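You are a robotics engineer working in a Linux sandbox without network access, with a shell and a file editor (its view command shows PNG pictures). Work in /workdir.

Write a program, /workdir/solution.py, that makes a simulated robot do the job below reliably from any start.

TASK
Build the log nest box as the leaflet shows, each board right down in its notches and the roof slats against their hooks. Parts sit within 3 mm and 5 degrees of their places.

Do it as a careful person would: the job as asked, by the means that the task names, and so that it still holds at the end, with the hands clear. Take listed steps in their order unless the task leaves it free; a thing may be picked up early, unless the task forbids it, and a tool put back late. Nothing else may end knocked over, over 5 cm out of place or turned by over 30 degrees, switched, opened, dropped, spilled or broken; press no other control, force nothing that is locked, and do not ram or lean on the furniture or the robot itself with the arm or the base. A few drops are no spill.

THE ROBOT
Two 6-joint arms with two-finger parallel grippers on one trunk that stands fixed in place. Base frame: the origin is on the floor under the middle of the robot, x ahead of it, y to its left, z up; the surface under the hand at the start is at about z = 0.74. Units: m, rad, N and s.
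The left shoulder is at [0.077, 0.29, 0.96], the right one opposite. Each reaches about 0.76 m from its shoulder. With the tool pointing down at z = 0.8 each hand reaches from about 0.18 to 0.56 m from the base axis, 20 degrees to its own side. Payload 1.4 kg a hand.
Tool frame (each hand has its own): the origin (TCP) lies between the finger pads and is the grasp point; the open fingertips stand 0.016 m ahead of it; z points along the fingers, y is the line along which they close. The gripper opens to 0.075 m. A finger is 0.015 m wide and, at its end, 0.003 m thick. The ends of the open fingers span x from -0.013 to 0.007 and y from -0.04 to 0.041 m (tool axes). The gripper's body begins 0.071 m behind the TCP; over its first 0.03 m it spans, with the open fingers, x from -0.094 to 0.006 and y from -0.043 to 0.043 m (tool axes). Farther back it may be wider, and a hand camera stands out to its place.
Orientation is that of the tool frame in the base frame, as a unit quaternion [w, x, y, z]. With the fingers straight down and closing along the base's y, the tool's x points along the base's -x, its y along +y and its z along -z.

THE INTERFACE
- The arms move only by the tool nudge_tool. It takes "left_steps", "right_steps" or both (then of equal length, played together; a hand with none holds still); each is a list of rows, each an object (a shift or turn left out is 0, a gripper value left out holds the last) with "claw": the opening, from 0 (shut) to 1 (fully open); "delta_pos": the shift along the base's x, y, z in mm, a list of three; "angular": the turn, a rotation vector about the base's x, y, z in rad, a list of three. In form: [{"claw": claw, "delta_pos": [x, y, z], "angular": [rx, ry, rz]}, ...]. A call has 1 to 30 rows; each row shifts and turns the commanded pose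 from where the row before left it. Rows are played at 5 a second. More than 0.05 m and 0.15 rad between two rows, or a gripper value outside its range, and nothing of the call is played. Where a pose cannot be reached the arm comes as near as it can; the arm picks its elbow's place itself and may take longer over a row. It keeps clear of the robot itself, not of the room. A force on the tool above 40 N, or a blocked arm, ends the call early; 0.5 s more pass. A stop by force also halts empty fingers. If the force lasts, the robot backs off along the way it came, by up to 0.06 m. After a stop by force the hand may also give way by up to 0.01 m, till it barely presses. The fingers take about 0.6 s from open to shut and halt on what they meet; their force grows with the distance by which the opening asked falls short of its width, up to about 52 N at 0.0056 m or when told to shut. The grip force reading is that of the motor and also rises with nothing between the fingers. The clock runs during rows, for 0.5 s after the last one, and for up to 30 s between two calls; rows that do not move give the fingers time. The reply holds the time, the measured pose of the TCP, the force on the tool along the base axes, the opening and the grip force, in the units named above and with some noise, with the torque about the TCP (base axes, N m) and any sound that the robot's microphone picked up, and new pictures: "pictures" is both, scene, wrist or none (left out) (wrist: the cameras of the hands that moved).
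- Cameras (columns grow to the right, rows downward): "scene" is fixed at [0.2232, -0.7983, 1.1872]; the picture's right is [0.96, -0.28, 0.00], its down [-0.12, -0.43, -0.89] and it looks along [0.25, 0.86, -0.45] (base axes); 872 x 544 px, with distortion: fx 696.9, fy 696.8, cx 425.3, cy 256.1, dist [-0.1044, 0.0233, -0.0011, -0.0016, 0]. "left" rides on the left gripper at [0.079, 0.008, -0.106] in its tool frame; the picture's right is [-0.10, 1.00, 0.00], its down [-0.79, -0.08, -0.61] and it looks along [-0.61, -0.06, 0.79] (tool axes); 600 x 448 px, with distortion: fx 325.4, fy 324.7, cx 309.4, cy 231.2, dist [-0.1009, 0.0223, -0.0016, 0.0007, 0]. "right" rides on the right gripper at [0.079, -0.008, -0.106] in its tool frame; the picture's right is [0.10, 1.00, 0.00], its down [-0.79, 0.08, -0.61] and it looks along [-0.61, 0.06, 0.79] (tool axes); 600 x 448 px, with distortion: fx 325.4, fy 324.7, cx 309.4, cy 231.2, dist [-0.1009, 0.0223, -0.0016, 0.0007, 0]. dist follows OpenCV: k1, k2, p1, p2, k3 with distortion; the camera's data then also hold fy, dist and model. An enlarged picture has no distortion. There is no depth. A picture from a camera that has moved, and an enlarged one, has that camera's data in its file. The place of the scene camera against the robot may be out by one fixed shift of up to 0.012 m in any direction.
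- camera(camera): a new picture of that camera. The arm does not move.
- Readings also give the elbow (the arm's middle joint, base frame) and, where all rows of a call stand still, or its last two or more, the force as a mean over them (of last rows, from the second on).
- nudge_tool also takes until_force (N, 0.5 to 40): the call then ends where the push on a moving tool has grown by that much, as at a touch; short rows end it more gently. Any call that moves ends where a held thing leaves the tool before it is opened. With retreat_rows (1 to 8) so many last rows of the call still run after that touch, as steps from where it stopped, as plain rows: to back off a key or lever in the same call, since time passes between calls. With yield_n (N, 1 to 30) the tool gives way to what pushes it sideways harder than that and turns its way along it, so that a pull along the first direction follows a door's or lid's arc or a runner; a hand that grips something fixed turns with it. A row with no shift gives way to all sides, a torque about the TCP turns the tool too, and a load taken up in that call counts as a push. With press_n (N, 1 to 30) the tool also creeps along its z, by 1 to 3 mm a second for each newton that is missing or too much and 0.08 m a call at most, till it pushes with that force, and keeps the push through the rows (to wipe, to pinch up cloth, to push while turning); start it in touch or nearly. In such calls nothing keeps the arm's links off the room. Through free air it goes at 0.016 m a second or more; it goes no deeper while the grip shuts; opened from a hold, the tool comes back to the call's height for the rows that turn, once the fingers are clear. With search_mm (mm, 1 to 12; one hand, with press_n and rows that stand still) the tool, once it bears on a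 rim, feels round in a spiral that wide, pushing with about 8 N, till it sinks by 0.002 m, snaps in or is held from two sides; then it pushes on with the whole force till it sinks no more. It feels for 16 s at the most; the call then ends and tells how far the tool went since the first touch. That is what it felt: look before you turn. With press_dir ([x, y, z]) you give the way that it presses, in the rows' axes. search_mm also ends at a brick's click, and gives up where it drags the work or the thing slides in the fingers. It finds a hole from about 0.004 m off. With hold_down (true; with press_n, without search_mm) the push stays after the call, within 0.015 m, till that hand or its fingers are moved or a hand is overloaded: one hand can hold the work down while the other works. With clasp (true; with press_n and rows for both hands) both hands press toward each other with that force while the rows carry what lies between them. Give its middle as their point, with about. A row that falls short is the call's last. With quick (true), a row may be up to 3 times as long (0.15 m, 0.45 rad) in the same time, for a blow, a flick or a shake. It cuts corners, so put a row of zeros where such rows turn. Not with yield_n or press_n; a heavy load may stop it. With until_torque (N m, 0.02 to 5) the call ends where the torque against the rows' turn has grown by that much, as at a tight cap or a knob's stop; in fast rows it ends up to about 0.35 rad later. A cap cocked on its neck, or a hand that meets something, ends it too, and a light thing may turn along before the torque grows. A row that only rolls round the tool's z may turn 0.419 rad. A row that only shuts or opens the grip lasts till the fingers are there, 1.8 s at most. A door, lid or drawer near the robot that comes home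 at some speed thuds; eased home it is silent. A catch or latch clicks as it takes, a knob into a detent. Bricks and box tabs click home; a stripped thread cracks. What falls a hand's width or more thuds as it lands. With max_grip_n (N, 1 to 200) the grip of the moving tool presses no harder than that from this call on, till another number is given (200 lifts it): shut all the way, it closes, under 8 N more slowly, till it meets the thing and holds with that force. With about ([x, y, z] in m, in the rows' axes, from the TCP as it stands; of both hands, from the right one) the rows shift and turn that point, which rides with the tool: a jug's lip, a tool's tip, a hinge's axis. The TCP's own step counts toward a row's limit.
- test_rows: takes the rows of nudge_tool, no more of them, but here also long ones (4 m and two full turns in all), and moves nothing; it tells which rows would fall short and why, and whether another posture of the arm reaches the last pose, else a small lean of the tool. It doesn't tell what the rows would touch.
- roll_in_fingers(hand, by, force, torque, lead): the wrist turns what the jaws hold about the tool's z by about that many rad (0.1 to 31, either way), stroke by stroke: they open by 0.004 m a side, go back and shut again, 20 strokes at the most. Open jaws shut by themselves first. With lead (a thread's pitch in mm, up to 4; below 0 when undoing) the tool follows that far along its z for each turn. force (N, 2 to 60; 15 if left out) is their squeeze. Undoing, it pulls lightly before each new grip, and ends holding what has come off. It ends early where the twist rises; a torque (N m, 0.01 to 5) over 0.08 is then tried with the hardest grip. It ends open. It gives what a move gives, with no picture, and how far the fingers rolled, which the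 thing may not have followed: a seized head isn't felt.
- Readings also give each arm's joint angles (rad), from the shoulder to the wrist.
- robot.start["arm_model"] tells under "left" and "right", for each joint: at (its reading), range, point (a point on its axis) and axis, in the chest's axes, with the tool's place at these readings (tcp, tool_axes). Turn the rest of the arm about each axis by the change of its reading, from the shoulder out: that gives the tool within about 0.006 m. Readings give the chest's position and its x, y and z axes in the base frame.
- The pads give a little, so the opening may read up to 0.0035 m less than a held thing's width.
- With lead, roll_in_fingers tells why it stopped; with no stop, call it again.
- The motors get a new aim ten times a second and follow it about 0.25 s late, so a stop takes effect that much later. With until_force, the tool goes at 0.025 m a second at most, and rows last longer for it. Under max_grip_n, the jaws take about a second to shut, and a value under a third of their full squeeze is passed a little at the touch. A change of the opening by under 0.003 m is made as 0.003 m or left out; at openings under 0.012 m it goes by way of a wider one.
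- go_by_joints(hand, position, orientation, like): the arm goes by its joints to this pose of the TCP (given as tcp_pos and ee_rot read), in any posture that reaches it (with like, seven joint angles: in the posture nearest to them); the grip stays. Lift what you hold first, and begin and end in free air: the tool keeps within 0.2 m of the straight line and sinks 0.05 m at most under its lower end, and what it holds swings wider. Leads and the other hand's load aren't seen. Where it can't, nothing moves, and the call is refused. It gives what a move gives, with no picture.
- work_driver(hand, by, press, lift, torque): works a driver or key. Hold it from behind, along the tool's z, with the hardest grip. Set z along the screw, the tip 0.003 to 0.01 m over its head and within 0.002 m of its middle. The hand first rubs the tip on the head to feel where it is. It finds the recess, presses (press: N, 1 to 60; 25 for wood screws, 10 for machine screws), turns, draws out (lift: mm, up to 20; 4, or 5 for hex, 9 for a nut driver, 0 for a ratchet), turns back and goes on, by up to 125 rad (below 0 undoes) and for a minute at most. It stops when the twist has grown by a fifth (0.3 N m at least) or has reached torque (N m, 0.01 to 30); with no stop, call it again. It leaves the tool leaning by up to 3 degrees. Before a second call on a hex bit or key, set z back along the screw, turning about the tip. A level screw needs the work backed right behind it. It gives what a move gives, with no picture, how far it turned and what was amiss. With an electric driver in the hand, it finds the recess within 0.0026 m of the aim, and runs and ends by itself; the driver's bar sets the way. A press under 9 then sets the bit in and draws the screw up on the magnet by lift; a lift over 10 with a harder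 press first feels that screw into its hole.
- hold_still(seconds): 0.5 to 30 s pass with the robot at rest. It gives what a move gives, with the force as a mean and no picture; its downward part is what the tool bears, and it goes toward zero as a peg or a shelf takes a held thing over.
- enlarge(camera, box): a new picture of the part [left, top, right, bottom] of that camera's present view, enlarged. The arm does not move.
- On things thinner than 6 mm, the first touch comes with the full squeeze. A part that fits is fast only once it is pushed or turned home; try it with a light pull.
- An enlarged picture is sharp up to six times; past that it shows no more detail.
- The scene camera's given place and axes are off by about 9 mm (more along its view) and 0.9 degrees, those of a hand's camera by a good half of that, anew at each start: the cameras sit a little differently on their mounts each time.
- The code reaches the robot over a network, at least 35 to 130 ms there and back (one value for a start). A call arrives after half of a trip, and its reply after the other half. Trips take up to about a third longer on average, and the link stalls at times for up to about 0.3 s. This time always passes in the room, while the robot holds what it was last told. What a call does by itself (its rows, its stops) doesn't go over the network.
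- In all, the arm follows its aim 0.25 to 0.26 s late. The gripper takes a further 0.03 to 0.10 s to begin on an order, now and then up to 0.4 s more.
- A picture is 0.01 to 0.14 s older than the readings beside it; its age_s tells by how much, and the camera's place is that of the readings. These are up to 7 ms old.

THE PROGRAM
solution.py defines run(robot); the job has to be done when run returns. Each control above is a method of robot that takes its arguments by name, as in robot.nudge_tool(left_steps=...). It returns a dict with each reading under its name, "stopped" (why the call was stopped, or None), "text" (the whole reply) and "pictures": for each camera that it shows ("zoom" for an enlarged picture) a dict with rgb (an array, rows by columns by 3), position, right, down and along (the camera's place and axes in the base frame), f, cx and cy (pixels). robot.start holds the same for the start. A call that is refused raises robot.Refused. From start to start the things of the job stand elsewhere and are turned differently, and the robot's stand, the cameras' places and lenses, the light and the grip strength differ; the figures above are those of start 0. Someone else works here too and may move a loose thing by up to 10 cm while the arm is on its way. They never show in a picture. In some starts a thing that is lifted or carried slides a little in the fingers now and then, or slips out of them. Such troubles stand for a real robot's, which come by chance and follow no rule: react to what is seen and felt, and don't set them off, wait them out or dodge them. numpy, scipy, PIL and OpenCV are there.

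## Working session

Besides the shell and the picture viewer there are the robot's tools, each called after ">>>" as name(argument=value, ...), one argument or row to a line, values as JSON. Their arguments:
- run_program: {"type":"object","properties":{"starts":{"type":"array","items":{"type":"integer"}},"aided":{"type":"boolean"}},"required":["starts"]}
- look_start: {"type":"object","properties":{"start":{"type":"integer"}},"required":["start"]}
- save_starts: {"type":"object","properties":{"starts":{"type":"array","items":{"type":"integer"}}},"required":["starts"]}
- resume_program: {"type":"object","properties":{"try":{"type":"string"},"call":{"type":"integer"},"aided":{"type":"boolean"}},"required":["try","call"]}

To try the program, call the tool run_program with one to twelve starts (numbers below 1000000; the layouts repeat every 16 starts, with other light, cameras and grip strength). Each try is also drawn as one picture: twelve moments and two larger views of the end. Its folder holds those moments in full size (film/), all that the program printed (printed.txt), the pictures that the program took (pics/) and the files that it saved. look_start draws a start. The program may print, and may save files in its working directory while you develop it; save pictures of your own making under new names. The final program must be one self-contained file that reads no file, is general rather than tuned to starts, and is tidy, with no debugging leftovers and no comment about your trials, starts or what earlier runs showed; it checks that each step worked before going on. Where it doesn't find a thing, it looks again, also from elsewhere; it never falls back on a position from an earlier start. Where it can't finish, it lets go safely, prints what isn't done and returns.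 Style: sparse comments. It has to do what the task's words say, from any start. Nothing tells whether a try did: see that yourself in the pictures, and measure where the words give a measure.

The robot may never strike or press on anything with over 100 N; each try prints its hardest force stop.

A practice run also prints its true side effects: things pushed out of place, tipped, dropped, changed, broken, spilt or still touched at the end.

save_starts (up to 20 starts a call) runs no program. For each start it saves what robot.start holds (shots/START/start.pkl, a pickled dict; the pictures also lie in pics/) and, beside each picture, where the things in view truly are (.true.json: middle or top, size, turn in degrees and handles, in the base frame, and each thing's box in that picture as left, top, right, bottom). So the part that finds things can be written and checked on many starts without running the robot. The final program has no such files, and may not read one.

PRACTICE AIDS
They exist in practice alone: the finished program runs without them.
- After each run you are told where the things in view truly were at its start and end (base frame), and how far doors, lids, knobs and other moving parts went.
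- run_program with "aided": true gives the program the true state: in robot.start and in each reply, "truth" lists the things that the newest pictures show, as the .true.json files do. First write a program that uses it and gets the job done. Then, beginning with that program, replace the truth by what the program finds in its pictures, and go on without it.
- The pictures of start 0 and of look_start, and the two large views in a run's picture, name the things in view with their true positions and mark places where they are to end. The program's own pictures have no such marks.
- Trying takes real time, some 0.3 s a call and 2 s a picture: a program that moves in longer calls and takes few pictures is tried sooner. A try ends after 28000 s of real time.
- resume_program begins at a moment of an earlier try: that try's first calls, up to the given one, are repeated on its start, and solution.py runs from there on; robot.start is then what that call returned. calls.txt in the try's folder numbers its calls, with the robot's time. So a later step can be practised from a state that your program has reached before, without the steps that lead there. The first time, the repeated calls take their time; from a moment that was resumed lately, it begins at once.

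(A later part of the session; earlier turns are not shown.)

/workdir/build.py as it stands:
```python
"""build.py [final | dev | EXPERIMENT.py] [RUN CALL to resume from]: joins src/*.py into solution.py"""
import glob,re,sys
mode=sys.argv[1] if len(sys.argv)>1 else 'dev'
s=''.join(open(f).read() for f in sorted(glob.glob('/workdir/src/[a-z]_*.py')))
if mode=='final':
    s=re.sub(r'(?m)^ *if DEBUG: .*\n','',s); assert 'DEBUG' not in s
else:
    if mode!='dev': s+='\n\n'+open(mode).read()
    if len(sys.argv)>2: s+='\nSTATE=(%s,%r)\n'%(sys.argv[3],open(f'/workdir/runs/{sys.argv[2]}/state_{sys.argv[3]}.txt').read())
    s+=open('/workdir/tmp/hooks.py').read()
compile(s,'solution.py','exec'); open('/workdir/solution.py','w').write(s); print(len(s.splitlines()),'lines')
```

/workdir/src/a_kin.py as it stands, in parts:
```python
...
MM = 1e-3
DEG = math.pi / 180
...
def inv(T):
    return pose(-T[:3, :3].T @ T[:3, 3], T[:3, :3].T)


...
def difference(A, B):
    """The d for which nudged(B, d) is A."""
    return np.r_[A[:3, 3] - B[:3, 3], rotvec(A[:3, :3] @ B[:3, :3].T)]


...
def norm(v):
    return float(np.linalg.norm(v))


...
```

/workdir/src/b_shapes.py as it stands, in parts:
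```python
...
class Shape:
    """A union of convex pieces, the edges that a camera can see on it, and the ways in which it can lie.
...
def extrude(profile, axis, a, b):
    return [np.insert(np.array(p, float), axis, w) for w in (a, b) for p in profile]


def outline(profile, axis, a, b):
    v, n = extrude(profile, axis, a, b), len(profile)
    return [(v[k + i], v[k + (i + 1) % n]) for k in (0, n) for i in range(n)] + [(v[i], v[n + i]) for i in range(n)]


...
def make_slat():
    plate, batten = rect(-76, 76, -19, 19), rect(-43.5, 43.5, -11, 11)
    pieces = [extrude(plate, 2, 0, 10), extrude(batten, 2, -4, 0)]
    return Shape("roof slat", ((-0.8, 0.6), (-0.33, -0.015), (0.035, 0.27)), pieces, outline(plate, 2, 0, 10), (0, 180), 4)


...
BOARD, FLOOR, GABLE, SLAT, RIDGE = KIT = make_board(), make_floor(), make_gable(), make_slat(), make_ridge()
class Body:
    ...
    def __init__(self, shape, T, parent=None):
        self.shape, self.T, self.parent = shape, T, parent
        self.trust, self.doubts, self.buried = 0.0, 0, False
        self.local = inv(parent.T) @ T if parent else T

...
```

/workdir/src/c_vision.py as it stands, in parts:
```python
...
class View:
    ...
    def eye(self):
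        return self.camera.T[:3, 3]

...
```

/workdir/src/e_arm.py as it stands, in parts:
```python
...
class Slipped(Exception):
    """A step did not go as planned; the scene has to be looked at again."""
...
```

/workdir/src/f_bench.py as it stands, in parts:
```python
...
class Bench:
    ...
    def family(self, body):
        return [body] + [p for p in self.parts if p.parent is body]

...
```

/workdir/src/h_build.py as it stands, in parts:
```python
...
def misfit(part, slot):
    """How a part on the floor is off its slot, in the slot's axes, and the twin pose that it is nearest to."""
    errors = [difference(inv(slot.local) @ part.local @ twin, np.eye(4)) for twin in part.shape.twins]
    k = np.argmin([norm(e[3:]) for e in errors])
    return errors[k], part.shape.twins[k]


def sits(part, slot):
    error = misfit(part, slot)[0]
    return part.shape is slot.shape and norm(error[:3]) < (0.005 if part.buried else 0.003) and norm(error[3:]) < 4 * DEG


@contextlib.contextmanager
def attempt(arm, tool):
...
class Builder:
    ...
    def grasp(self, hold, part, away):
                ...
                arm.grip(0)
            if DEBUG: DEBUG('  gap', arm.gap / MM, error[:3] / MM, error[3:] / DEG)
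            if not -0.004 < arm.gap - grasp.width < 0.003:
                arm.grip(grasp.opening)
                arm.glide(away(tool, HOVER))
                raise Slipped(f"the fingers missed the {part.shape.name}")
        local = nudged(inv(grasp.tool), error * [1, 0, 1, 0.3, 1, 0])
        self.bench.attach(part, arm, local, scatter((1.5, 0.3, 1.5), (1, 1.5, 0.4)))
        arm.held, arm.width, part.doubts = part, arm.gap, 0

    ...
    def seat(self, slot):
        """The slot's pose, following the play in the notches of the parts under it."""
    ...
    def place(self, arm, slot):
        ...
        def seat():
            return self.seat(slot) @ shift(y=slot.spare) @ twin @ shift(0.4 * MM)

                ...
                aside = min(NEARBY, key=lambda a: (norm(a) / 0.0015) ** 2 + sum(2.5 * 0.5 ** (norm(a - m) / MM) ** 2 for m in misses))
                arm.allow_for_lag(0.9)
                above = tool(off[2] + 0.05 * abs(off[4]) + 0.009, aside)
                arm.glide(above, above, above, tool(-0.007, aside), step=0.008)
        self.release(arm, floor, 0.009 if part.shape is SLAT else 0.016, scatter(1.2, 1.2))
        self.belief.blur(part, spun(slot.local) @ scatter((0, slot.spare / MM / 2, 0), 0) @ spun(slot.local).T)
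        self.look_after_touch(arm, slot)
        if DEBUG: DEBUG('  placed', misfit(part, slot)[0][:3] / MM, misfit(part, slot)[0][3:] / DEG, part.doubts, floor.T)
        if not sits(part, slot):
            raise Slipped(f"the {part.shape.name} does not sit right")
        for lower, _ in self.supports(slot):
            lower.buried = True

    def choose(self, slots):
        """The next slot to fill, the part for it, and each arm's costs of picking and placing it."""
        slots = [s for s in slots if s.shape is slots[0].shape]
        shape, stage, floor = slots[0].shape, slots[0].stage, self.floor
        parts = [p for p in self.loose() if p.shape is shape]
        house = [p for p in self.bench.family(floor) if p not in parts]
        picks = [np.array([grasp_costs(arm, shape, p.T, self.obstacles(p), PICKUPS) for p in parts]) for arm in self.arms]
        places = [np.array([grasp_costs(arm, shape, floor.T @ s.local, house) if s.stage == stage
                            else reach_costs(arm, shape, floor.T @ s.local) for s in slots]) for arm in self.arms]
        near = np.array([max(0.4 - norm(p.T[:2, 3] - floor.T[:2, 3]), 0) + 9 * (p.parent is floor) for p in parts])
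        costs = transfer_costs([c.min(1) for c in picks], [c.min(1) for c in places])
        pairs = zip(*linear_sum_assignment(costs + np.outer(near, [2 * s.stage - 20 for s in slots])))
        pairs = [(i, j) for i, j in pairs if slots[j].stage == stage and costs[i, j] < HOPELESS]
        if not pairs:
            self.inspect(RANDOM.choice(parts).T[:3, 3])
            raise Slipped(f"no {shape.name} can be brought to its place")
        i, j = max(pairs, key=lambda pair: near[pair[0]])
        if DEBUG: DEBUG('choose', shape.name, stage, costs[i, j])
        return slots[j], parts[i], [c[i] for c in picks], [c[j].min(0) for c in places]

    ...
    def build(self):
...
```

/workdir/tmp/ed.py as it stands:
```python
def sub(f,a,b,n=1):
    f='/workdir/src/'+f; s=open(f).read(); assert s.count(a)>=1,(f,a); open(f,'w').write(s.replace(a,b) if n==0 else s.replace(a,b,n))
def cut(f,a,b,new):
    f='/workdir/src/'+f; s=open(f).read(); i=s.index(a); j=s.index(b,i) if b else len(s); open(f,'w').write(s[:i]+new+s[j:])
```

```bash
cd /workdir && cat src/g_plan.py; cat tmp/hooks.py tmp/ed.py tmp/n.py tmp/t47.py
```

```text
# ---------------------------------------------------------------- the house, and ways to take hold of its parts

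Slot = collections.namedtuple("Slot", "shape local stage spare", defaults=[0.0])
Grasp = collections.namedtuple("Grasp", "tool width opening cost")
Hold = collections.namedtuple("Hold", "arm grasp twin")

LEANS = {0: 0.1, -10: 0.0, -20: 0.1, -30: 0.4, -38: 0.9, 10: 0.5, 20: 1.0, 30: 1.6}
HOVER, HANDOVER, HOPELESS = 0.045, 6.0, 40.0


def make_slots():
    """Where the parts belong on the floor, in the leaflet's order."""
    slots = []
    for k in range(5):
        board = shift(y=52 * MM, z=(34.8 + 20 * k) * MM)
        slots += [Slot(BOARD, turn(Z * (90 * (k + 1) + side) * DEG) @ board, k) for side in (0, 180)]
    slots += [Slot(GABLE, shift(y=side * MM, z=115 * MM), 5) for side in (52, -52)]
    for stage, up, spare in ((6, 19, 1.5), (7, 57, 7)):
        slat = shift(72 * MM, 0, 132 * MM) @ turn(Y * 35 * DEG) @ shift(-up * MM) @ turn(Z * 90 * DEG)
        slots += [Slot(SLAT, turn(Z * side * DEG) @ slat, stage, spare * MM) for side in (0, 180)]
    return slots + [Slot(RIDGE, shift(z=159.8 * MM) @ turn(Z * 90 * DEG), 8)]


def make_grasps(width, places, margins, rolls=(0,), yaws=(0,), leans=LEANS, cost=0.0, rank=0.2):
    """Grasps with the fingertips at (x, y, z) mm, in a part's axes rolled about its length, at various leans of the hand."""
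    tip = shift(-1.5 * MM, 0, -16 * MM)
    return [Grasp(turn(X * roll * DEG) @ pose(np.array(place) * MM) @ turn(Z * yaw * DEG) @ DOWN @ turn(Y * lean * DEG) @ tip,
                  width * MM, min(width + margin, 75) * MM, cost + LEANS[lean] + rank * k + (margins[0] - margin) * 0.08)
            for (k, place), margin, roll, yaw, lean in itertools.product(enumerate(places), margins, rolls, yaws, leans)]


def make_pickups():
    """Grasps that are good only for lifting a part, however it lies, and passing it to the other hand."""
    pick, both = functools.partial(make_grasps, cost=0.5, rank=0), (0, 180)
    ears = [(x, y, -3) for y in (17, -21) for x in (65.25, -65.25)]
    return {
        FLOOR: [],
        BOARD: (pick(39.5, [(x, 0, -4) for x in (36, -36, 65, -65)], (18, 10), [-90])
                + pick(13.5, ears[:2], (9,), [-90], [90], (0, 10, 20, 30), cost=1.5)
                + pick(13.5, ears[2:], (9,), [-90], [90], (-20, -30, -38), cost=1.5)),
        GABLE: pick(62.8, [(9, -31.4, -4), (-9, -31.4, -4)], (12,), [-90], both),
        SLAT: pick(38, [(x, 0, -8) for x in (40, -40, 62, -62)], (18, 9), [180]),
        RIDGE: (pick(12.5, [(x, -31, 10) for x in (40, -40, 62, -62)], (16,), [-90], both)
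                + pick(12, [(36, 0, -16), (-36, 0, -16)], (20,), [180])),
    }


SLOTS = make_slots()
GRASPS = {
    FLOOR: make_grasps(12, [(x, y, 17.5) for x in (-15, 10) for y in (52, -52)], (20,)),
    BOARD: make_grasps(12, [(-15, 0, -3), (0, 0, -3), (-30, 0, -3), (15, 0, -3)], (22,)),
    GABLE: make_grasps(12, [(-27, 0, 20), (24, 0, 20), (-38, 0, 16)], (22,)),
    SLAT: make_grasps(38, [(-15, 0, -1.5), (0, 0, -1.5), (-32, 0, -1.5), (15, 0, -1.5)], (18, 9)),
    RIDGE: make_grasps(42, [(-15, 0, 23.5), (0, 0, 23.5), (-32, 0, 23.5), (20, 0, 23.5)], (18, 9)),
}
PICKUPS = {shape: GRASPS[shape] + more for shape, more in make_pickups().items()}


def tool_poses(shape, T, grasps):
    """The tool's pose for every twin pose of a part and every grasp."""
    return T[..., None, None, :, :] @ shape.twins[:, None] @ np.array([g.tool for g in grasps])


def raised(T, height):
    """Tool poses backed off as nearly upward as the fingers can slide along what lies between them."""
    away = Z - T[..., :3, 1] * T[..., 2:3, 1]
    T = T.copy()
    T[..., :3, 3] += height * away / (np.linalg.norm(away, axis=-1, keepdims=True) + 1e-9)
    return T


def backed(T, way):
    return T @ shift(z=-way)


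def lowest(shape, poses):
    return (poses[..., 2, :3] @ shape.corners.T).min(-1) + poses[..., 2, 3]


def overreach(shape, poses):
    """How far a shape goes into the space behind the mat, where the leaflet leans."""
    return np.maximum(-lowest(shape, turn(Y * 63 * DEG) @ shift(-0.57, 0, -MAT) @ poses), 0)


def room_for(arm, hand, tools, obstacles):
    """How far the hand and the forearm stay from the obstacles at each of these poses."""
    room, forearm = clearance(hand, tools, obstacles), arm.chain.forearm(tools)
    for body in obstacles:
        points = apply(inv(body.T), forearm.reshape(-1, 3))
        room = np.minimum(room, body.shape.distance(points).reshape(forearm.shape[:2]).min(0) - 0.04)
    # The robot guards its trunk by its readings, not by where the hand truly is.
    return np.minimum(room, clearance(hand, arm.chain.forward(arm.joints_for(tools)[0]), [Body(TRUNK, np.eye(4))]))


def strain(arm, tools, least=0.003):
    """What it costs the arm to come down to each of these tool poses, for all that its reach says."""
    slack = np.minimum(arm.slack(tools), arm.slack(raised(tools, HOVER)) + 0.002)
    cost = 40 * np.maximum(0.025 - slack, 0) + arm.reluctance(tools)
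    return np.where((slack > least) & (tools[..., 2, 2] < -0.5), cost, np.inf)


def crowding(arm, gap, tools, obstacles, ground=MAT):
    """The same for the room around the hand."""
    hand, way = make_hand(round(gap / MM)), np.concatenate([raised(tools, h) for h in (0, 0.02, HOVER)])
    room = room_for(arm, hand, way, obstacles).reshape(3, -1).min(0)
    cost = 120 * np.maximum(0.012 - room, 0) + 30 * overreach(hand, tools)
    return np.where((room > 0.003) & (lowest(hand, tools) > ground - 0.002), cost, np.inf)


def reach_costs(arm, shape, T, table=GRASPS, least=0.003):
    return np.array([g.cost for g in table[shape]]) + strain(arm, tool_poses(shape, T, table[shape]), least)


def grasp_costs(arm, shape, T, obstacles, table=GRASPS):
    """What each twin pose and grasp of a part at T costs this arm."""
    costs, tools = reach_costs(arm, shape, T, table), tool_poses(shape, T, table[shape])
    openings = np.array([g.opening for g in table[shape]])
    for gap in set(openings):
        which = np.isfinite(costs) & (openings == gap)
        if which.any():
            costs[which] += crowding(arm, gap, tools[which], obstacles, min(lowest(shape, T), MAT))
    return costs


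def transfer_costs(picks, places):
    """The cost of bringing each part to each slot, from each arm's costs by grasp at both ends."""
    direct = [(a[:, None, :b.shape[-1]] + b[..., None, :, :]).min(-1) for a, b in zip(picks, places)]
    passed = np.min(picks, (0, -1))[:, None] + np.min(places, (0, -1))[..., None, :] + HANDOVER
    return np.minimum(np.min(direct + [passed], 0), HOPELESS)


def site_costs(arms, sites, parts):
    """How awkward the building would be with the floor at each of these sites."""
    total = np.zeros(len(sites))
    for shape in (BOARD, GABLE, SLAT, RIDGE):
        some = [p for p in parts if p.shape is shape]
        if not some:
            continue
        slots = sites[:, None] @ np.array([s.local for s in SLOTS if s.shape is shape])
        picks = [np.array([grasp_costs(arm, shape, p.T, [], PICKUPS).min(0) for p in some]) for arm in arms]
        chunks = np.array_split(slots, 1 + len(slots) // 40)
        places = [np.concatenate([reach_costs(arm, shape, c, least=0.008).min(-2) for c in chunks]) for arm in arms]
        total += [c[linear_sum_assignment(c)].sum() for c in transfer_costs(picks, places)]
        total += HOPELESS * np.isinf(np.min(places, (0, 3))).sum(1)
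        for part in some:
            points = apply(part.T, np.outer((-0.05, 0, 0.05), X))[None] - sites[:, None, :3, 3]
            room = np.linalg.norm(np.maximum(np.abs(points @ sites[:, :3, :2]) - FLOOR.high[:2], 0), axis=2).min(1)
            total += 8 * (np.maximum((0.045 if shape is BOARD else 0.075) - room, 0) / 0.025) ** 2
    return total


def find_meeting(giver, taker, shape, local, wishes, obstacles):
    """Where one hand can pass a part that it holds at `local` to the other: the cost, its pose there, and the new hold."""
    grasps, costs = GRASPS[shape], np.tile(wishes, (len(shape.twins), 1))
    meets, usable = tool_poses(shape, local, grasps), np.isfinite(costs)
    hand = make_hand(round(grasps[0].opening / MM))
    theirs = [Body(make_hand(round(giver.gap / MM) + 15), backed(np.eye(4), way)) for way in (0, HOVER)]
    apart = np.min([clearance(hand, backed(meets[usable], way), theirs) for way in (0, HOVER)], 0)
    costs[usable] += np.where(apart > 0.018, 200 * (0.03 - apart), np.inf)

    spots = RANDOM.uniform([0.3, -0.12, 0.92], [0.48, 0.12, 1.1], (6000, 3))
    poses = pose(spots, Rotation.from_quat(RANDOM.standard_normal((len(spots), 4))).as_matrix())
    poses = poses[giver.slack(poses) > 0.025]
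    options = []
    for twin, g in zip(*np.unravel_index(np.argsort(costs, None)[:24], costs.shape)):
        ends = [(giver, poses), (taker, poses @ meets[twin, g])]
        slack = np.min([arm.slack(backed(T, way)) for arm, T in ends for way in (0, HOVER)], 0)
        total = costs[twin, g] + 25 * np.maximum(0.07 - slack, 0) + sum(T[:, 2, 2] + 1 + arm.reluctance(T) for arm, T in ends)
        options += [(total[k], twin, g, k) for k in np.flatnonzero((slack > 0.025) & np.isfinite(total))]
    for cost, twin, g, k in sorted(options)[:150]:
        mine, yours = (np.array([T, backed(T, 2 * HOVER)]) for T in (poses[k], poses[k] @ meets[twin, g]))
        room = [room_for(giver, hand, mine, obstacles + taker.bodies(yours[0])[1:]), clearance(shape, mine @ local, obstacles),
                room_for(taker, hand, yours, obstacles + giver.bodies(mine[0])[1:])]
        if np.min(room) > 0.025 and lowest(hand, np.r_[mine, yours]).min() > MAT + 0.08:
            return cost, poses[k], Hold(taker, grasps[g], shape.twins[twin])
    return np.inf, None, None


def find_vantage(arm, spot, distance, obstacles):
    """A tool pose from which the camera looks steeply down on a spot, past the fingers, and its cost."""
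    angles, ranges = RANDOM.uniform([-math.pi, 0, -math.pi], [math.pi, 0.8, math.pi], (3000, 3)), RANDOM.uniform(1, 1.5, 3000)
    R = Rotation.from_euler("ZYZ", angles).as_matrix() @ DOWN[:3, :3]
    tools = pose(spot - distance * ranges[:, None] * R[:, :, 2], R) @ turn(X * -18 * DEG) @ inv(arm.camera.local)
    costs = 2 * angles[:, 1] ** 2 + 2 * (ranges - 1) + 0.15 * np.linalg.norm(arm.chain.inverse(tools) - arm.q, axis=1)
    hand = make_hand(75)
    usable = np.flatnonzero((arm.slack(tools) > 0.012) & (lowest(hand, tools) > MAT + 0.1) & (overreach(hand, tools) == 0))
    usable = usable[np.argsort(costs[usable])[:80]]
    usable = usable[room_for(arm, hand, tools[usable], obstacles) > 0.025] if len(usable) else usable
    return (costs[usable[0]], tools[usable[0]]) if len(usable) else (np.inf, None)


def find_route(arm, goal, hand, obstacles):
    """Stations on a short way to the goal that keeps the hand and what it holds clear of everything."""
    def room(poses):
        space, low = room_for(arm, hand, poses, obstacles), lowest(hand, poses)
        if arm.held:
            carried = poses @ arm.held.local
            space = np.minimum(space, clearance(arm.held.shape, carried, obstacles))
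            low = np.minimum(low, lowest(arm.held.shape, carried))
        return space, low

    def clear(i, j):
        poses = arm.chain.forward(np.linspace(joints[i], joints[j], 2 + int(lengths[i, j] * 2.5)))
        gone = np.linalg.norm((poses[:, None] - ends)[..., :2, :] @ [0.06, 0, 0, 1], axis=2)
        space, low = room(poses)
        return (np.all(space > np.minimum(0.022, (end_space - 0.002 + 0.3 * gone).min(1)))
                and np.all(low > np.minimum(MAT + 0.07, (end_low - 0.004 + 0.5 * gone).min(1))))

    ends = np.array([arm.T, goal])
    end_space, end_low = room(ends)
    nodes = [away(T, way) for T in ends for way in (0.03, 0.06, 0.1) for away in (raised, backed)]
    for share, lift, pull, tilt in RANDOM.uniform([-0.6, 0.02, -0.03, -0.1], [1.6, 0.2, 0.12, 0.6], (160, 4)):
        T = arm.chain.forward(np.clip([1 - share, share], 0, 1) @ arm.chain.inverse(ends))
        out = (T[:3, 3] - arm.chain.point[0]) * [1, 1, 0]
        nodes.append(nudged(T, np.r_[lift * Z - pull * out / norm(out), tilt * np.cross(out, Z) / norm(out)]))
    nodes = np.array(nodes)
    nodes = np.concatenate([ends, nodes[arm.slack(nodes, 0.002) > 0.004]])
    nodes = nodes[room(nodes)[0] >= min(0.02, end_space.min())][:76]
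    joints = arm.chain.inverse(nodes)
    lengths = 1 + np.linalg.norm((joints[:, None] - joints) * [10, 9, 8, 6, 6, 5], axis=2)
    checked = set()
    for _ in range(300):
        before = shortest_path(lengths, indices=1, return_predecessors=True)[1]
        if before[0] < 0:
            break
        path = [0]
        while path[-1] != 1:
            path.append(before[path[-1]])
        blocked = next((leg for leg in zip(path, path[1:]) if leg not in checked and (checked.add(leg) or not clear(*leg))), None)
        if blocked is None:
            return nodes[path[1:]]
        lengths[blocked] = lengths[blocked[::-1]] = np.inf
    raise Slipped(f"no clear way for the {arm.side} hand")


import pickle, time, traceback
np.set_printoptions(precision=2, suppress=True, linewidth=170)
NOTES, VERBOSE = [], False


def fmt(T):
    return '(%.1f %.1f %.1f | %.1f tilt %.1f)' % (*(T[:3, 3] * 1000), heading(T) / DEG, math.acos(min(1, abs(T[2, 2]))) / DEG)


def DEBUG(*a):
    NOTES.append(' '.join(str(fmt(x) if isinstance(x, np.ndarray) and x.shape == (4, 4) else '%.2f' % x if isinstance(x, float) else x) for x in a))
    FILE.write('%3d %s\n' % (FIRST + len(CALLS), NOTES[-1])); FILE.flush()


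def bare(r):
    return {**r, 'pictures': {k: {a: b for a, b in p.items() if a != 'rgb'} for k, p in r.get('pictures', {}).items()}}


CALLS = []


class Recorder:
    def __init__(self, robot):
        self.robot, self.start, self.Refused = robot, robot.start, robot.Refused

    def __getattr__(self, name):
        def call(**k):
            t = time.time()
            try:
                r = getattr(self.robot, name)(**k)
            except self.Refused as e:
                CALLS.append((name, k, str(e), time.time() - t)); DEBUG('REFUSED', str(e)[:200])
                raise
            CALLS.append((name, k, bare(r), time.time() - t))
            if name == 'nudge_tool' and 'out of reach' in r['text']: DEBUG('REACH', r['text'].split('out of reach')[1][35:130].split('\n')[0])
            if r.get('stopped'): DEBUG('STOPPED', r['stopped'], r['text'][:200].replace('\n', ' '))
            return r
        return call


import io, base64, zlib
FIRST = 0


def named():
    return {k: v for k, v in globals().items() if isinstance(v, (Shape, type))}


class Packer(pickle.Pickler):
    def persistent_id(self, obj):
        if isinstance(obj, Recorder): return 'robot'
        if isinstance(obj, (Shape, type)): return next((k for k, v in named().items() if v is obj), None)


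def unpack(text, robot):
    u = pickle.Unpickler(io.BytesIO(zlib.decompress(base64.b64decode(text))))
    u.persistent_load = lambda k: robot if k == 'robot' else globals()[k]
    return u.load()


def snapshot(bench):
    f = io.BytesIO(); Packer(f).dump(bench)
    open('state_%d.txt' % (FIRST + len(CALLS)), 'wb').write(base64.b64encode(zlib.compress(f.getvalue())))


plain_step = Builder.step
Builder.step = lambda self: (snapshot(self.bench), plain_step(self))[1]
inner_run = run
if 'STATE' in globals():
    FIRST = STATE[0]

    def inner_run(robot):
        global Bench
        bench, real = unpack(STATE[1], robot), Bench
        Bench = lambda robot: bench
        builder = Builder(robot)
        Bench = real
        resumed(builder) if 'resumed' in globals() else builder.build()


def run(robot):
    global FILE
    FILE = open('notes.txt', 'w')
    t = time.time()
    try:
        inner_run(Recorder(robot))
    except Exception:
        print(traceback.format_exc()[-900:]); DEBUG(traceback.format_exc())
    finally:
        print('calls %d, real %.0f s, in calls %.0f s' % (len(CALLS), time.time() - t, sum(c[3] for c in CALLS)))
        pickle.dump((robot.start, CALLS), open('log.pkl', 'wb'))
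def sub(f,a,b,n=1):
    f='/workdir/src/'+f; s=open(f).read(); assert s.count(a)>=1,(f,a); open(f,'w').write(s.replace(a,b) if n==0 else s.replace(a,b,n))
def cut(f,a,b,new):
    f='/workdir/src/'+f; s=open(f).read(); i=s.index(a); j=s.index(b,i) if b else len(s); open(f,'w').write(s[:i]+new+s[j:])
"""n.py RUN [FIRST [LAST]] : compact notes"""
import re,sys
lo=int(sys.argv[2]) if len(sys.argv)>2 else 0; hi=int(sys.argv[3]) if len(sys.argv)>3 else 1e9
for l in open(f'/workdir/runs/{sys.argv[1]}/notes.txt'):
    m=re.match(r' *(\d+) ',l)
    if m and not lo<=int(m[1])<=hi or 'found' in l and m and int(m[1])<21: continue
    l=re.sub(r'(-?\d+\.\d)\d+',r'\1',re.sub(' +',' ',l.strip())); l=re.sub(r'(\d)\.0?(?=[ \]\)])',r'\1',l).replace('[ ','[').replace(' ]',']').replace('wall ','').replace(' tilt ',' t').replace('roof ','')
    print(l[:170])
__name__='x'
exec(open('/workdir/tmp/t43.py').read())
d,start,calls=load('020_start3')
print([c[2]['truth'][:1] for c in calls if c[0]=='enlarge'][-3])
import io,base64,zlib
class Recorder: pass
exec(open('/workdir/tmp/hooks.py').read().split('FIRST = 0')[1].split('def snapshot')[0])
def state(run,n):
    J=Builder(Fake(load(run)[1])); J.bench=B=unpack(open(f'/workdir/runs/{run}/state_{n}.txt').read(),None); J.arms,J.belief=B.arms,B.belief; return J
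if sys.argv[0].endswith('t47.py'):
  J=state('020_start3',261); R=J.arms[1]; show(R.T,R.gap,R.setbacks[-1])
  goal=raised(R.setbacks[-1],HOVER); ends=np.array([R.T,goal]); print(R.chain.inverse(ends),R.slack(ends),R.chain.low,R.chain.high)
  print(room_for(R,R.hand.shape,ends,J.obstacles()),clearance(SLAT,ends@R.held.local,J.obstacles()))
  for k in range(6):
    try: print(len(find_route(R,goal,R.hand.shape,J.obstacles())))
    except Slipped as e: print(e)
```

```bash
cd /workdir; ls runs | tail -20; ls runs/020_start3 | head -50; cat tmp/t43.py tmp/t46.py tmp/rp.py tmp/dev.py
```

```text
010_start5
011_start0
011_start7
012_start0
012_start23
013_start0
014_start0
014_start23
015_start0
015_start23
016_start0
017_start0
017_start23
018_start0
018_start23
019_start0
020_start0
020_start1
020_start23
020_start3
calls.txt
film
film.png
log.pkl
notes.txt
pics
printed.txt
solution.py
state_108.txt
state_122.txt
state_136.txt
state_150.txt
state_164.txt
state_178.txt
state_193.txt
state_20.txt
state_208.txt
state_224.txt
state_240.txt
state_255.txt
state_261.txt
state_268.txt
state_285.txt
state_288.txt
state_290.txt
state_292.txt
state_49.txt
state_76.txt
state_91.txt
exec(open('/workdir/tmp/dev.py').read())
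def surveyed(run_,cb=None,n=10):
    d,start,calls=load(run_); f=Fake(start); J=Builder(f); B=J.bench; k=0
    for i,c in enumerate(calls):
        if c[0]=='enlarge':
            f.pic=picture(d,calls,i); arm=B.arms[c[1]['camera']=='right']; B.look(arm,True,True); k+=1
            if cb: cb(k,B,View(f.pic,arm.camera,arm.hand.shape))
            if k==n: break
        elif isinstance(c[2],dict):
            for arm in B.arms: arm.sense(arm.reading(c[2]))
    B.prune()
    return J
if __name__=='__main__':
    ims=[]
    for r in sys.argv[1:]:
        J=surveyed(r,lambda k,B,v:ims.append(draw(v,B.parts,1.5)) if k in (4,8) else 0)
        show(r,[s.name for s in J.bench.missing()])
        for p in J.bench.parts:
            if p.T[0,3]>.52 or p.shape is RIDGE: show(p.shape.name,p.T,p.trust)
    mont(ims,2)
__name__='x'
exec(open('/workdir/tmp/rp.py').read())
o=rp('020_start0',{223:crop((130,0,480,300),2.5),226:crop((130,0,480,300),2.5)})
def votes(G,B,v):
    im=(B.votes.reshape(SPAN)*25+128).clip(0,255).astype(np.uint8)
    return cv2.cvtColor(cv2.resize(im[::-1,::-1],None,fx=4.8,fy=4.8,interpolation=0),cv2.COLOR_GRAY2BGR)
p=rp('020_start1',{34:votes,48:crop(None,1.4)})
mont(list(o.values())+list(p.values()),2)
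"""rp(run, upto, hook): replays a run with its own solution.py, giving the namespace and the views"""
import glob,os
exec(open('/workdir/tmp/dev.py').read())
def rp(run,want,code=None,verbose=False):
    src=code or open(f'/workdir/runs/{run}/solution.py').read(); G={}
    exec(compile(src.split('\nimport pickle, time, traceback')[0],'sol','exec'),G)
    r=Replay(run); out={}
    G['DEBUG']=(lambda *a:show(r.i,*a)) if verbose else (lambda *a:None); G['VERBOSE']=verbose==2; G['CALLS']=[(0,0,{'text':''})]
    look,view=G['Bench'].look,G['Arm'].view
    def v(s): G['LAST']=view(s); return G['LAST']
    def l(s,arm,*a,**k):
        x=look(s,arm,*a,**k); G['BENCH']=s
        if r.i-1 in want: out[r.i-1]=want[r.i-1](G,s,G['LAST'])
        if r.i>max(want): raise EOFError
        return x
    G['Bench'].look,G['Arm'].view=l,v
    try: G['run'](r)
    except EOFError: pass
    return out
def crop(box=None,sc=3,wire=False):
    def f(G,B,v):
        globals()['Edges']=G['Edges']; im=draw(v,B.parts,sc,wire)
        return im if box is None else im[int(box[1]*sc):int(box[3]*sc),int(box[0]*sc):int(box[2]*sc)]
    return f
if __name__=='__main__' and sys.argv[0].endswith('rp.py'):
    box=eval(sys.argv[2]);sc=float(sys.argv[3]);o=rp(sys.argv[1],{int(a):crop(box,sc) for a in sys.argv[5:]});mont(list(o.values()),int(sys.argv[4]))
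import glob,pickle,json,time,sys
DEBUG=None;VERBOSE=False
for f in sorted(glob.glob('/workdir/src/[a-y]_*.py')): exec(compile(open(f).read(),f,'exec'))
np.set_printoptions(precision=2,suppress=True,linewidth=170)
def draw(view,bodies,sc=2,wire=False,gamma=.7):
    im=cv2.resize((255*(view.rgb[...,::-1]/255.)**gamma).astype(np.uint8),None,fx=sc,fy=sc,interpolation=cv2.INTER_CUBIC)
    if not bodies: return im
    e=Edges(view,list(bodies))
    if len(e.owner):
        px=view.project(e.points())[0]
        e.match(3); m,b=e.residuals(1.0)
        for p,bb in zip(px,b):
            cv2.circle(im,tuple(np.round(((p+.5)*sc-.5)*16).astype(int)),int(1.1*16),(0,255,0) if bb>.3 else (255,0,255),-1,cv2.LINE_AA,4)
    for b in bodies if wire else []:
        px,d=view.project(apply(b.T,b.shape.edges))
        for (a,c),dd in zip(px,d):
            if dd.min()>.01: cv2.line(im,tuple(np.round(((a+.5)*sc-.5)*16).astype(int)),tuple(np.round(((c+.5)*sc-.5)*16).astype(int)),(255,255,0),1,cv2.LINE_AA,4)
    return im
def mont(ims,nc,out='/workdir/tmp/a.png',maxw=1800):
    h=max(i.shape[0] for i in ims); w=max(i.shape[1] for i in ims); nr=(len(ims)+nc-1)//nc
    M=np.zeros((nr*h,nc*w,3),np.uint8)
    for k,i in enumerate(ims): M[k//nc*h:k//nc*h+i.shape[0],k%nc*w:k%nc*w+i.shape[1]]=i
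    if M.shape[1]>maxw: M=cv2.resize(M,None,fx=maxw/M.shape[1],fy=maxw/M.shape[1],interpolation=cv2.INTER_AREA)
    cv2.imwrite(out,M)
def tcp(r,h):
    e=r[h+'_ee_rot']; return pose(r[h+'_tcp_pos'],Rotation.from_quat([*e[1:],e[0]]).as_matrix())
def fmt(T): return '(%.1f %.1f %.1f | %.1f tilt %.1f)'%(*(T[:3,3]*1000),heading(T)/DEG,math.acos(min(1,abs(T[2,2])))/DEG)
def show(*a): print(*[fmt(x) if isinstance(x,np.ndarray) and x.shape==(4,4) else '%.2f'%x if isinstance(x,float) else x for x in a])
def load(run):
    d=f'/workdir/runs/{run}'; start,calls=pickle.load(open(d+'/log.pkl','rb'))
    return d,start,calls
def picture(d,calls,i):
    p=dict(calls[i][2]['pictures']['zoom']); p['rgb']=cv2.imread(sorted(glob.glob(d+'/pics/*_zoom.png'),key=lambda f:int(f.split('/')[-1].split('_')[0]))[sum(c[0]=='enlarge' for c in calls[:i])])[...,::-1].copy(); return p
class Fake:
    Refused=ValueError
    def __init__(s,start): s.start=start
    def enlarge(s,**k): return {'pictures':{'zoom':s.pic}}
class Replay:
    """plays back a run's replies, whatever is asked"""
    Refused=ValueError
    def __init__(s,run): s.d,s.start,s.calls=load(run); s.i=0
    def __getattr__(s,name):
        def call(**k):
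            if s.i>=len(s.calls): raise EOFError
            c=s.calls[s.i]; assert c[0]==name,(s.i,c[0],name)
            r=dict(c[2])
            if name=='enlarge': r['pictures']={'zoom':picture(s.d,s.calls,s.i)}
            s.i+=1; return r
        return call
```

```bash
cd /workdir && python tmp/n.py 020_start23 230 | cut -c1-170 | tail -60
```

```text
231 down [0.4 2.8 -1.4] [-0 -0 0.3] [-1.7 -1.9 1.1] play [0.7 0.1]
234 placed [0.8 0.6 -1.8] [0 -0.2 0.4] 0 (412.5 -2.5 749.9 | -89.3 t0.1)
234 choose slat 6 6.3
236 take right slat (283.4 -280.7 753.8 | -2 t0.3) tool (284.9 -280.6 768.3 | 178 t0.3) moved [0.1 -0.1 -0]
239 gap 37 [-1.4 -0.4 0.6] [0.3 -0 0.4]
247 set down (420.3 -148.2 754 | -19.8 t0) (420 -150 754 | -20 t0)
247 choose slat 6 3.4
250 refind slat (415.1 -58.8 887.9 | 8 t36.8) 2.5 41.3
250 take left slat (420.3 -148.2 754 | -19.8 t0) tool (428.1 -151 767.1 | 160.2 t30) moved [-0 0 -0]
253 gap 37 [1.3 0.4 1.2] [0.1 0.4 0.1]
258 entry True True off [0.3 2.5 29.7]
260 down [0.2 -0.5 -1] [-0.2 -0.2 0] [-0.5 3.1 3] play [-0 0.1]
263 placed [-0.6 0.7 -1.2] [0.3 0.1 0.3] 0 (413 -3.5 749.9 | -89.3 t0.1)
263 inspect [453.4 -287.8 753.8] right (451 -332 871.7 | 86.4 t21.8)
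266 TROUBLE no slat can be brought to its place
266 inspect [286 -201 753.9] right (309.9 -232 873.9 | 117.7 t19.2)
268 TROUBLE no slat can be brought to its place
268 inspect [453.4 -287.8 753.8] right (439.3 -324.4 871.1 | 60.1 t19.3)
270 TROUBLE no slat can be brought to its place
270 inspect [453.4 -287.8 753.8] right (445.5 -325.2 875.5 | 65 t18.7)
272 TROUBLE no slat can be brought to its place
272 inspect [413.3 -33 899.9] right (425.9 -70.6 1024 | 98.1 t19.4)
274 inspect [412.8 26.6 899.8] right (418.7 -16.6 1016.6 | 102.3 t21.7)
276 end 3 [-0.1 1.3 0.3] [0.7 1.1 0.4] [0 0.2 0.1] [0 0.6 -0.6]
```

View /workdir/runs/020_start23/film.png

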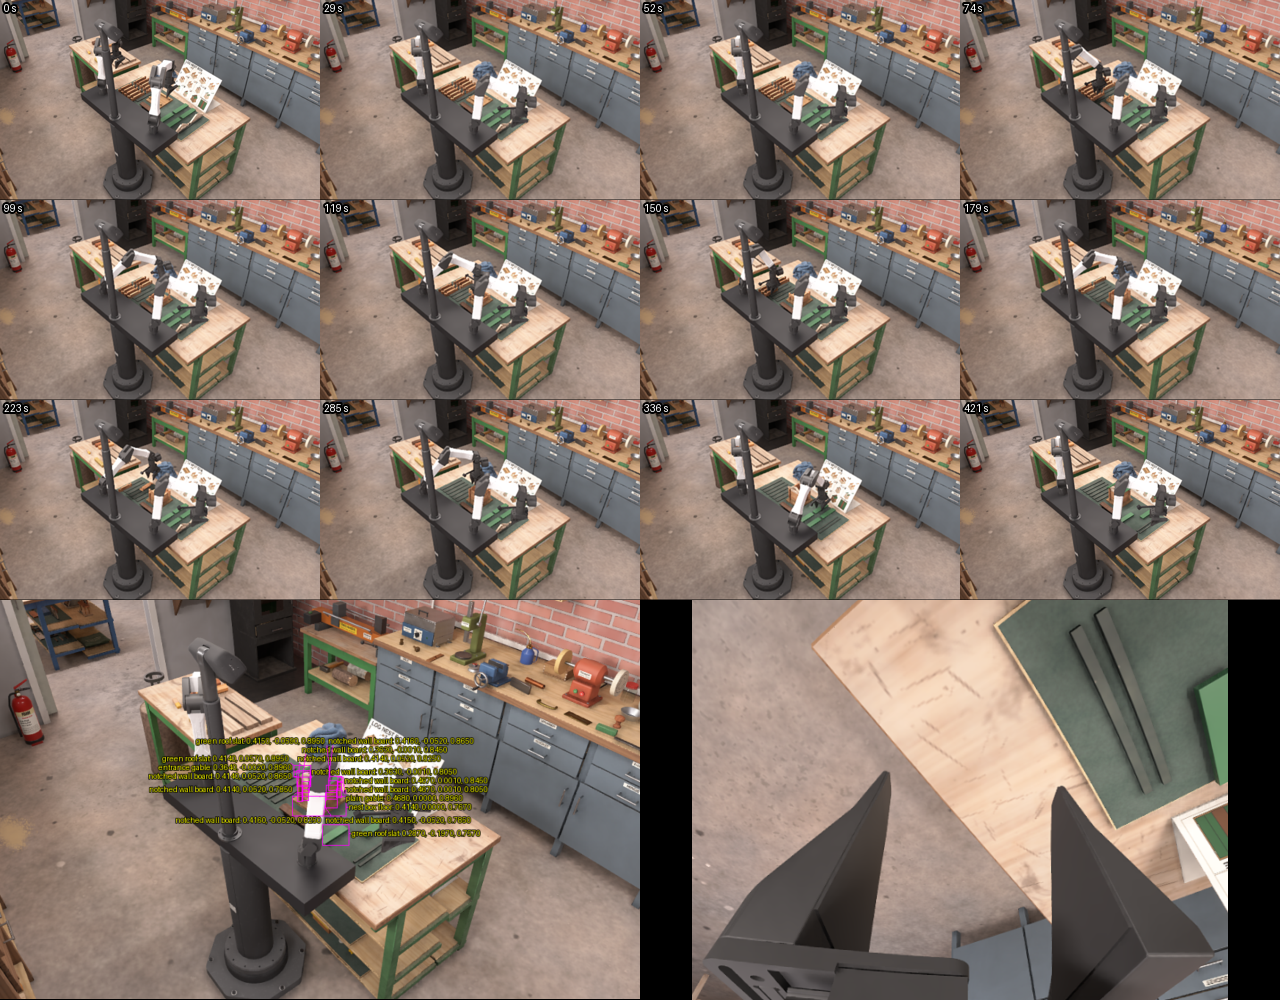

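```bash
cd /workdir && cat > tmp/e1.py <<'EOF'
exec(open('/workdir/tmp/ed.py').read())
sub('b_shapes.py','''    return Shape("roof slat", ((-0.8, 0.6), (-0.33, -0.015), (0.035, 0.27)), pieces, outline(plate, 2, 0, 10), (0, 180), 4)''',
'''    return Shape("roof slat", ((-0.8, 0.6), (-0.33, -0.015), (0.035, 0.27)), pieces, outline(plate, 2, 0, 9.4), (0, 180), 4)''')
sub('b_shapes.py','''    pieces = [extrude(plate, 2, 0, 10), extrude(batten, 2, -4, 0)]''','''    pieces = [extrude(plate, 2, 0, 9.4), extrude(batten, 2, -4, 0)]''')
sub('b_shapes.py','self.trust, self.doubts, self.buried = 0.0, 0, False','self.trust, self.doubts, self.fitted, self.buried = 0.0, 0, False, False')
sub('g_plan.py','[(-15, 0, 23.5), (0, 0, 23.5), (-32, 0, 23.5), (20, 0, 23.5)]','[(-15, 0, 24.5), (0, 0, 24.5), (-32, 0, 24.5), (20, 0, 24.5)]')
cut('h_build.py','def sits(','@contextlib','''def sits(part, slot):
    error = misfit(part, slot)[0]
    return part.fitted and part.shape is slot.shape and norm(error[:3]) < 0.006 and norm(error[3:]) < 5 * DEG


''')
sub('h_build.py','arm.held, arm.width, part.doubts = part, arm.gap, 0','arm.held, arm.width, part.doubts, part.fitted = part, arm.gap, 0, False')
sub('h_build.py','''        if not sits(part, slot):
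            raise Slipped(f"the {part.shape.name} does not sit right")
''','''        off = difference(inv(self.seat(slot)) @ part.T @ misfit(part, slot)[1], np.eye(4))
        part.fitted = bool(np.all(np.abs(off + [0, 0, MM, 0, 0, 0]) < [0.003, 0.0025, 0.0032, 4 * DEG, 2 * DEG, 2 * DEG]))
        if not part.fitted:
            raise Slipped(f"the {part.shape.name} does not sit right")
''')
sub('h_build.py','house = [p for p in self.bench.family(floor) if p not in parts]','house = [p for p in self.bench.family(floor) if p not in parts and not (p.shape is shape is SLAT)]')
EOF
python tmp/e1.py; cat > tmp/exp30.py <<'EOF'
def resumed(builder):
    for p in builder.bench.parts:
        p.fitted = p.parent is builder.floor
    builder.build()
EOF
ls runs/020_start23 runs/020_start3 runs/020_start0 | grep state | tr '\n' ' '; python tmp/n.py 020_start3 240
```

```text
state_106.txt state_122.txt state_137.txt state_152.txt state_166.txt state_180.txt state_195.txt state_20.txt state_210.txt state_227.txt state_242.txt state_257.txt state_272.txt state_288.txt state_303.txt state_34.txt state_49.txt state_63.txt state_78.txt state_92.txt state_109.txt state_123.txt state_139.txt state_145.txt state_147.txt state_173.txt state_188.txt state_20.txt state_204.txt state_219.txt state_234.txt state_240.txt state_247.txt state_263.txt state_266.txt state_268.txt state_270.txt state_36.txt state_50.txt state_65.txt state_80.txt state_94.txt state_108.txt state_122.txt state_136.txt state_150.txt state_164.txt state_178.txt state_193.txt state_20.txt state_208.txt state_224.txt state_240.txt state_255.txt state_261.txt state_268.txt state_285.txt state_288.txt state_290.txt state_292.txt state_49.txt state_76.txt state_91.txt 240 placed [-0 0.1 1] [0 -0.4 0.4] 0 (400.8 13.4 750 | 88.5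 t0.1)
240 choose slat 6 0.0
242 take right slat (449.8 -208.4 753.9 | -178.2 t0) tool (433.5 -208.9 768.5 | -178.2 t10) moved [0 0 -0]
245 gap 36.9 [1.6 0.6 1] [-0 0.3 -0]
250 entry True True off [0.1 0.2 29.3]
252 down [0.2 1.7 -1.5] [0.3 -0.3 0] [-1 -2.9 3.3] play [0 0]
255 placed [0.4 0.5 -1.9] [0.3 -0.4 -0] 0 (401 14 750 | 88.8 t0.1)
255 choose slat 6 7.0
257 take right slat (279.6 -213.9 753.8 | 1.8 t0) tool (268.8 -214.3 767.8 | -178.2 t10) moved [-0 -0 -0]
260 gap 37 [0.8 1.1 1.2] [-0 0.2 -0.2]
261 TROUBLE no clear way for the right hand
268 set down (293.2 150.2 754 | 179.8 t0) (295 150 754 | 180 t0)
268 choose slat 6 2.8
272 take left slat (293.1 150.2 754 | -179.9 t0) tool (294.6 150.2 768.5 | -179.9 t0) moved [-0 -0 0]
275 gap 36.9 [-1.5 -0.1 6] [-0.1 -0 0.1]
280 entry True True off [0.1 2.8 30.4]
282 down [0.4 -2.8 -2.2] [-0.3 0.1 0.2] [-0.1 2 3.7] play [0.2 0.2]
285 placed [0.7 1.2 -2.3] [0.4 0.3 0.6] 0 (402.2 13.9 750 | 88.5 t0.1)
285 inspect [300.7 -293.6 753.7] right (327.6 -312 869.9 | 163.7 t15.4)
288 TROUBLE no slat can be brought to its place
288 inspect [452.8 -288.7 753.8] right (464.6 -321.9 870.5 | 127.8 t16.7)
290 TROUBLE no slat can be brought to its place
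290 inspect [300.7 -293.6 753.7] right (338.9 -303.9 871.4 | 163.6 t19.5)
292 TROUBLE no slat can be brought to its place
292 inspect [452.7 -288.8 753.8] right (462.5 -304.8 870.9 | 140.5 t8.5)
294 TROUBLE no slat can be brought to its place
294 inspect [402.8 43.5 899.9] right (412.9 2.5 1013.1 | 96.9 t21)
296 refind slat (400.7 -43.1 894.4 | -1.8 t34.5) 27.2 53.6
296 inspect [401.4 -16.1 900] right (406.4 -60.3 1010.1 | 107.6 t21.6)
298 end 3 [-0.3 0.1 0.8] [-0.2 0.2 0.3] [1 1.1 -1.1] [0 0.3 -0.3]
```

```bash
cd /workdir && python build.py tmp/exp30.py 020_start23 263; sed -n 260,266p runs/020_start23/calls.txt | cut -c1-150
```

```text
1857 lines
260 393.4 s enlarge
261 395.1 s nudge_tool
262 396.9 s nudge_tool
263 397.2 s enlarge
264 401.5 s nudge_tool
265 404.0 s nudge_tool
266 404.2 s enlarge
```

>>> resume_program(
  try="020_start23",
  call=263,
  aided=true,
)

```text
start 23: the program ran to its end; ended at 467 s after 44 calls; force stops 0; side effects: none; picture: runs/021_start23/film.png
truly, at the start (base frame, m): nest box floor middle [0.414, 0.0, 0.767], turned 91.0 degrees; notched wall board middle [0.299, 0.153, 0.77], turned -2.0 degrees; notched wall board middle [0.471, 0.146, 0.77], turned -2.0 degrees; notched wall board middle [0.301, 0.198, 0.77], turned -2.0 degrees; notched wall board middle [0.473, 0.191, 0.77], turned -2.0 degrees; notched wall board middle [0.303, 0.243, 0.77], turned -2.0 degrees; notched wall board middle [0.475, 0.236, 0.77], turned -2.0 degrees; notched wall board middle [0.305, 0.288, 0.77], turned -2.0 degrees; notched wall board middle [0.476, 0.281, 0.77], turned -2.0 degrees; notched wall board middle [0.306, 0.333, 0.77], turned -2.0 degrees; notched wall board middle [0.478, 0.326, 0.77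], turned -2.0 degrees; entrance gable middle [0.282, -0.367, 0.781], turned -2.0 degrees; plain gable middle [0.45, -0.373, 0.781], turned -2.0 degrees; green roof slat middle [0.287, -0.197, 0.757], turned -92.0 degrees; green roof slat middle [0.457, -0.204, 0.757], turned -92.0 degrees; green roof slat middle [0.284, -0.277, 0.757], turned -92.0 degrees
truly, at the end (base frame, m): nest box floor middle [0.414, 0.0, 0.767], turned 91.0 degrees; notched wall board middle [0.414, 0.052, 0.785], turned 1.0 degrees; notched wall board middle [0.415, -0.052, 0.785], turned 1.0 degrees; notched wall board middle [0.363, -0.001, 0.805], turned -89.0 degrees; notched wall board middle [0.467, 0.001, 0.805], turned -89.0 degrees; notched wall board middle [0.414, 0.052, 0.825], turned 1.0 degrees; notched wall board middle [0.416, -0.052, 0.825], turned 1.0 degrees; notched wall board middle [0.363, -0.001, 0.845], turned -89.0 degrees; notched wall board middle [0.467, 0.001, 0.845], turned -89.0 degrees; notched wall board middle [0.414, 0.052, 0.865], turned 1.0 degrees; notched wall board middle [0.416, -0.052, 0.865], turned -179.0 degrees; entrance gable middle [0.363, -0.001, 0.896], turned 91.0 degrees; plain gable middle [0.468, 0.001, 0.896], turned 91.0 degrees; green roof slat middle [0.413, 0.027, 0.917], turned 91.0 degrees; green roof slat middle [0.414, -0.058, 0.895], turned -89.0 degrees; green roof slat middle [0.412, 0.058, 0.895], turned -89.0 degrees
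the roof slat does not sit right
no roof slat can be brought to its place
no roof slat can be brought to its place
no roof slat can be brought to its place
no roof slat can be brought to its place
calls 44, real 172 s, in calls 163 s
```

```bash
cd /workdir && python tmp/n.py 021_start23; ls runs/021_start23/pics | tail -22 | tr '\n' ' '
```

```text
263 choose slat 7 3.9
265 take left slat (286 -201.1 753.9 | 177.8 t0.1) tool (311.1 -202 766.9 | -2.2 t20) moved [0 -0 0]
268 gap 37 [-1.2 0.1 1.9] [0.1 -0.1 0]
273 entry True True off [2 2.6 30.4]
275 down [1 -0.5 -2.7] [0 -0.3 -0.3] [-1.3 2.2 0.9] play [-0.2 0.4]
278 refind slat (412.1 19.1 912.1 | 1.6 t35.5) 37 38.3
278 placed [0.1 1.1 -3.8] [0.3 1 0.3] 0 (412.5 -3.5 749.9 | -89.3 t0.1)
278 choose slat 7 0.2
281 take right slat (453.5 -287.9 753.8 | -2.1 t0.1) tool (437.2 -287.3 768.3 | 177.9 t10) moved [-0 0 -0]
284 gap 37.2 [-2.3 -0.7 0.2] [0.1 -0.1 0.2]
287 refind slat (410.5 20.9 917.7 | 1.8 t33) 30 36.6
289 entry True True off [0 3.7 30.8]
291 down [0.4 2.4 0.7] [-0 0 0.3] [0.2 -0.9 2.6] play [0.5 0.1]
294 placed [0.7 9 0.4] [0 -0 0.2] 0 (412.3 -3.7 749.9 | -89.4 t0.1)
294 TROUBLE the slat does not sit right
294 inspect [413.2 -21.4 920.2] right (416.4 -52.9 1040.1 | 96 t15.7)
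296 refind slat (412.3 53.5 892.3 | 1.4 t35.3) 16.2 18.9
296 refind slat (414.5 -29 914.5 | 1.2 t32.5) 47.1 51.3
296 TROUBLE no slat can be brought to its place
296 inspect [414.4 -28.9 914.5] right (421.2 -62.6 1033.3 | 96.1 t17)
298 TROUBLE no slat can be brought to its place
298 inspect [414.5 -29 914.4] right (423.6 -69.3 1034.7 | 89.4 t20.2)
300 TROUBLE no slat can be brought to its place
300 inspect [414.5 -29 914.7] right (428.7 -70.5 1030.7 | 99.5 t21.5)
302 TROUBLE no slat can be brought to its place
302 inspect [413.7 -33.1 899.9] right (425.5 -67.1 1023.6 | 102.6 t17.8)
304 inspect [413.1 26.9 899.8] right (425 -13.5 1017.1 | 95.5 t20.7)
306 end 2 [-0.3 2 0.6] [0.4 1.3 0.3] [0 0.1 0.2] [0.9 -0 0.2] [0.7 0.3 1.5]
322_zoom.json 322_zoom.png 328_zoom.json 328_zoom.png 330_zoom.json 330_zoom.png 332_zoom.json 332_zoom.png 335_zoom.json 335_zoom.png 338_zoom.json 338_zoom.png 340_zoom.json 340_zoom.png 342_zoom.json 342_zoom.png 344_zoom.json 344_zoom.png 346_zoom.json 346_zoom.png 348_zoom.json 348_zoom.png 
```

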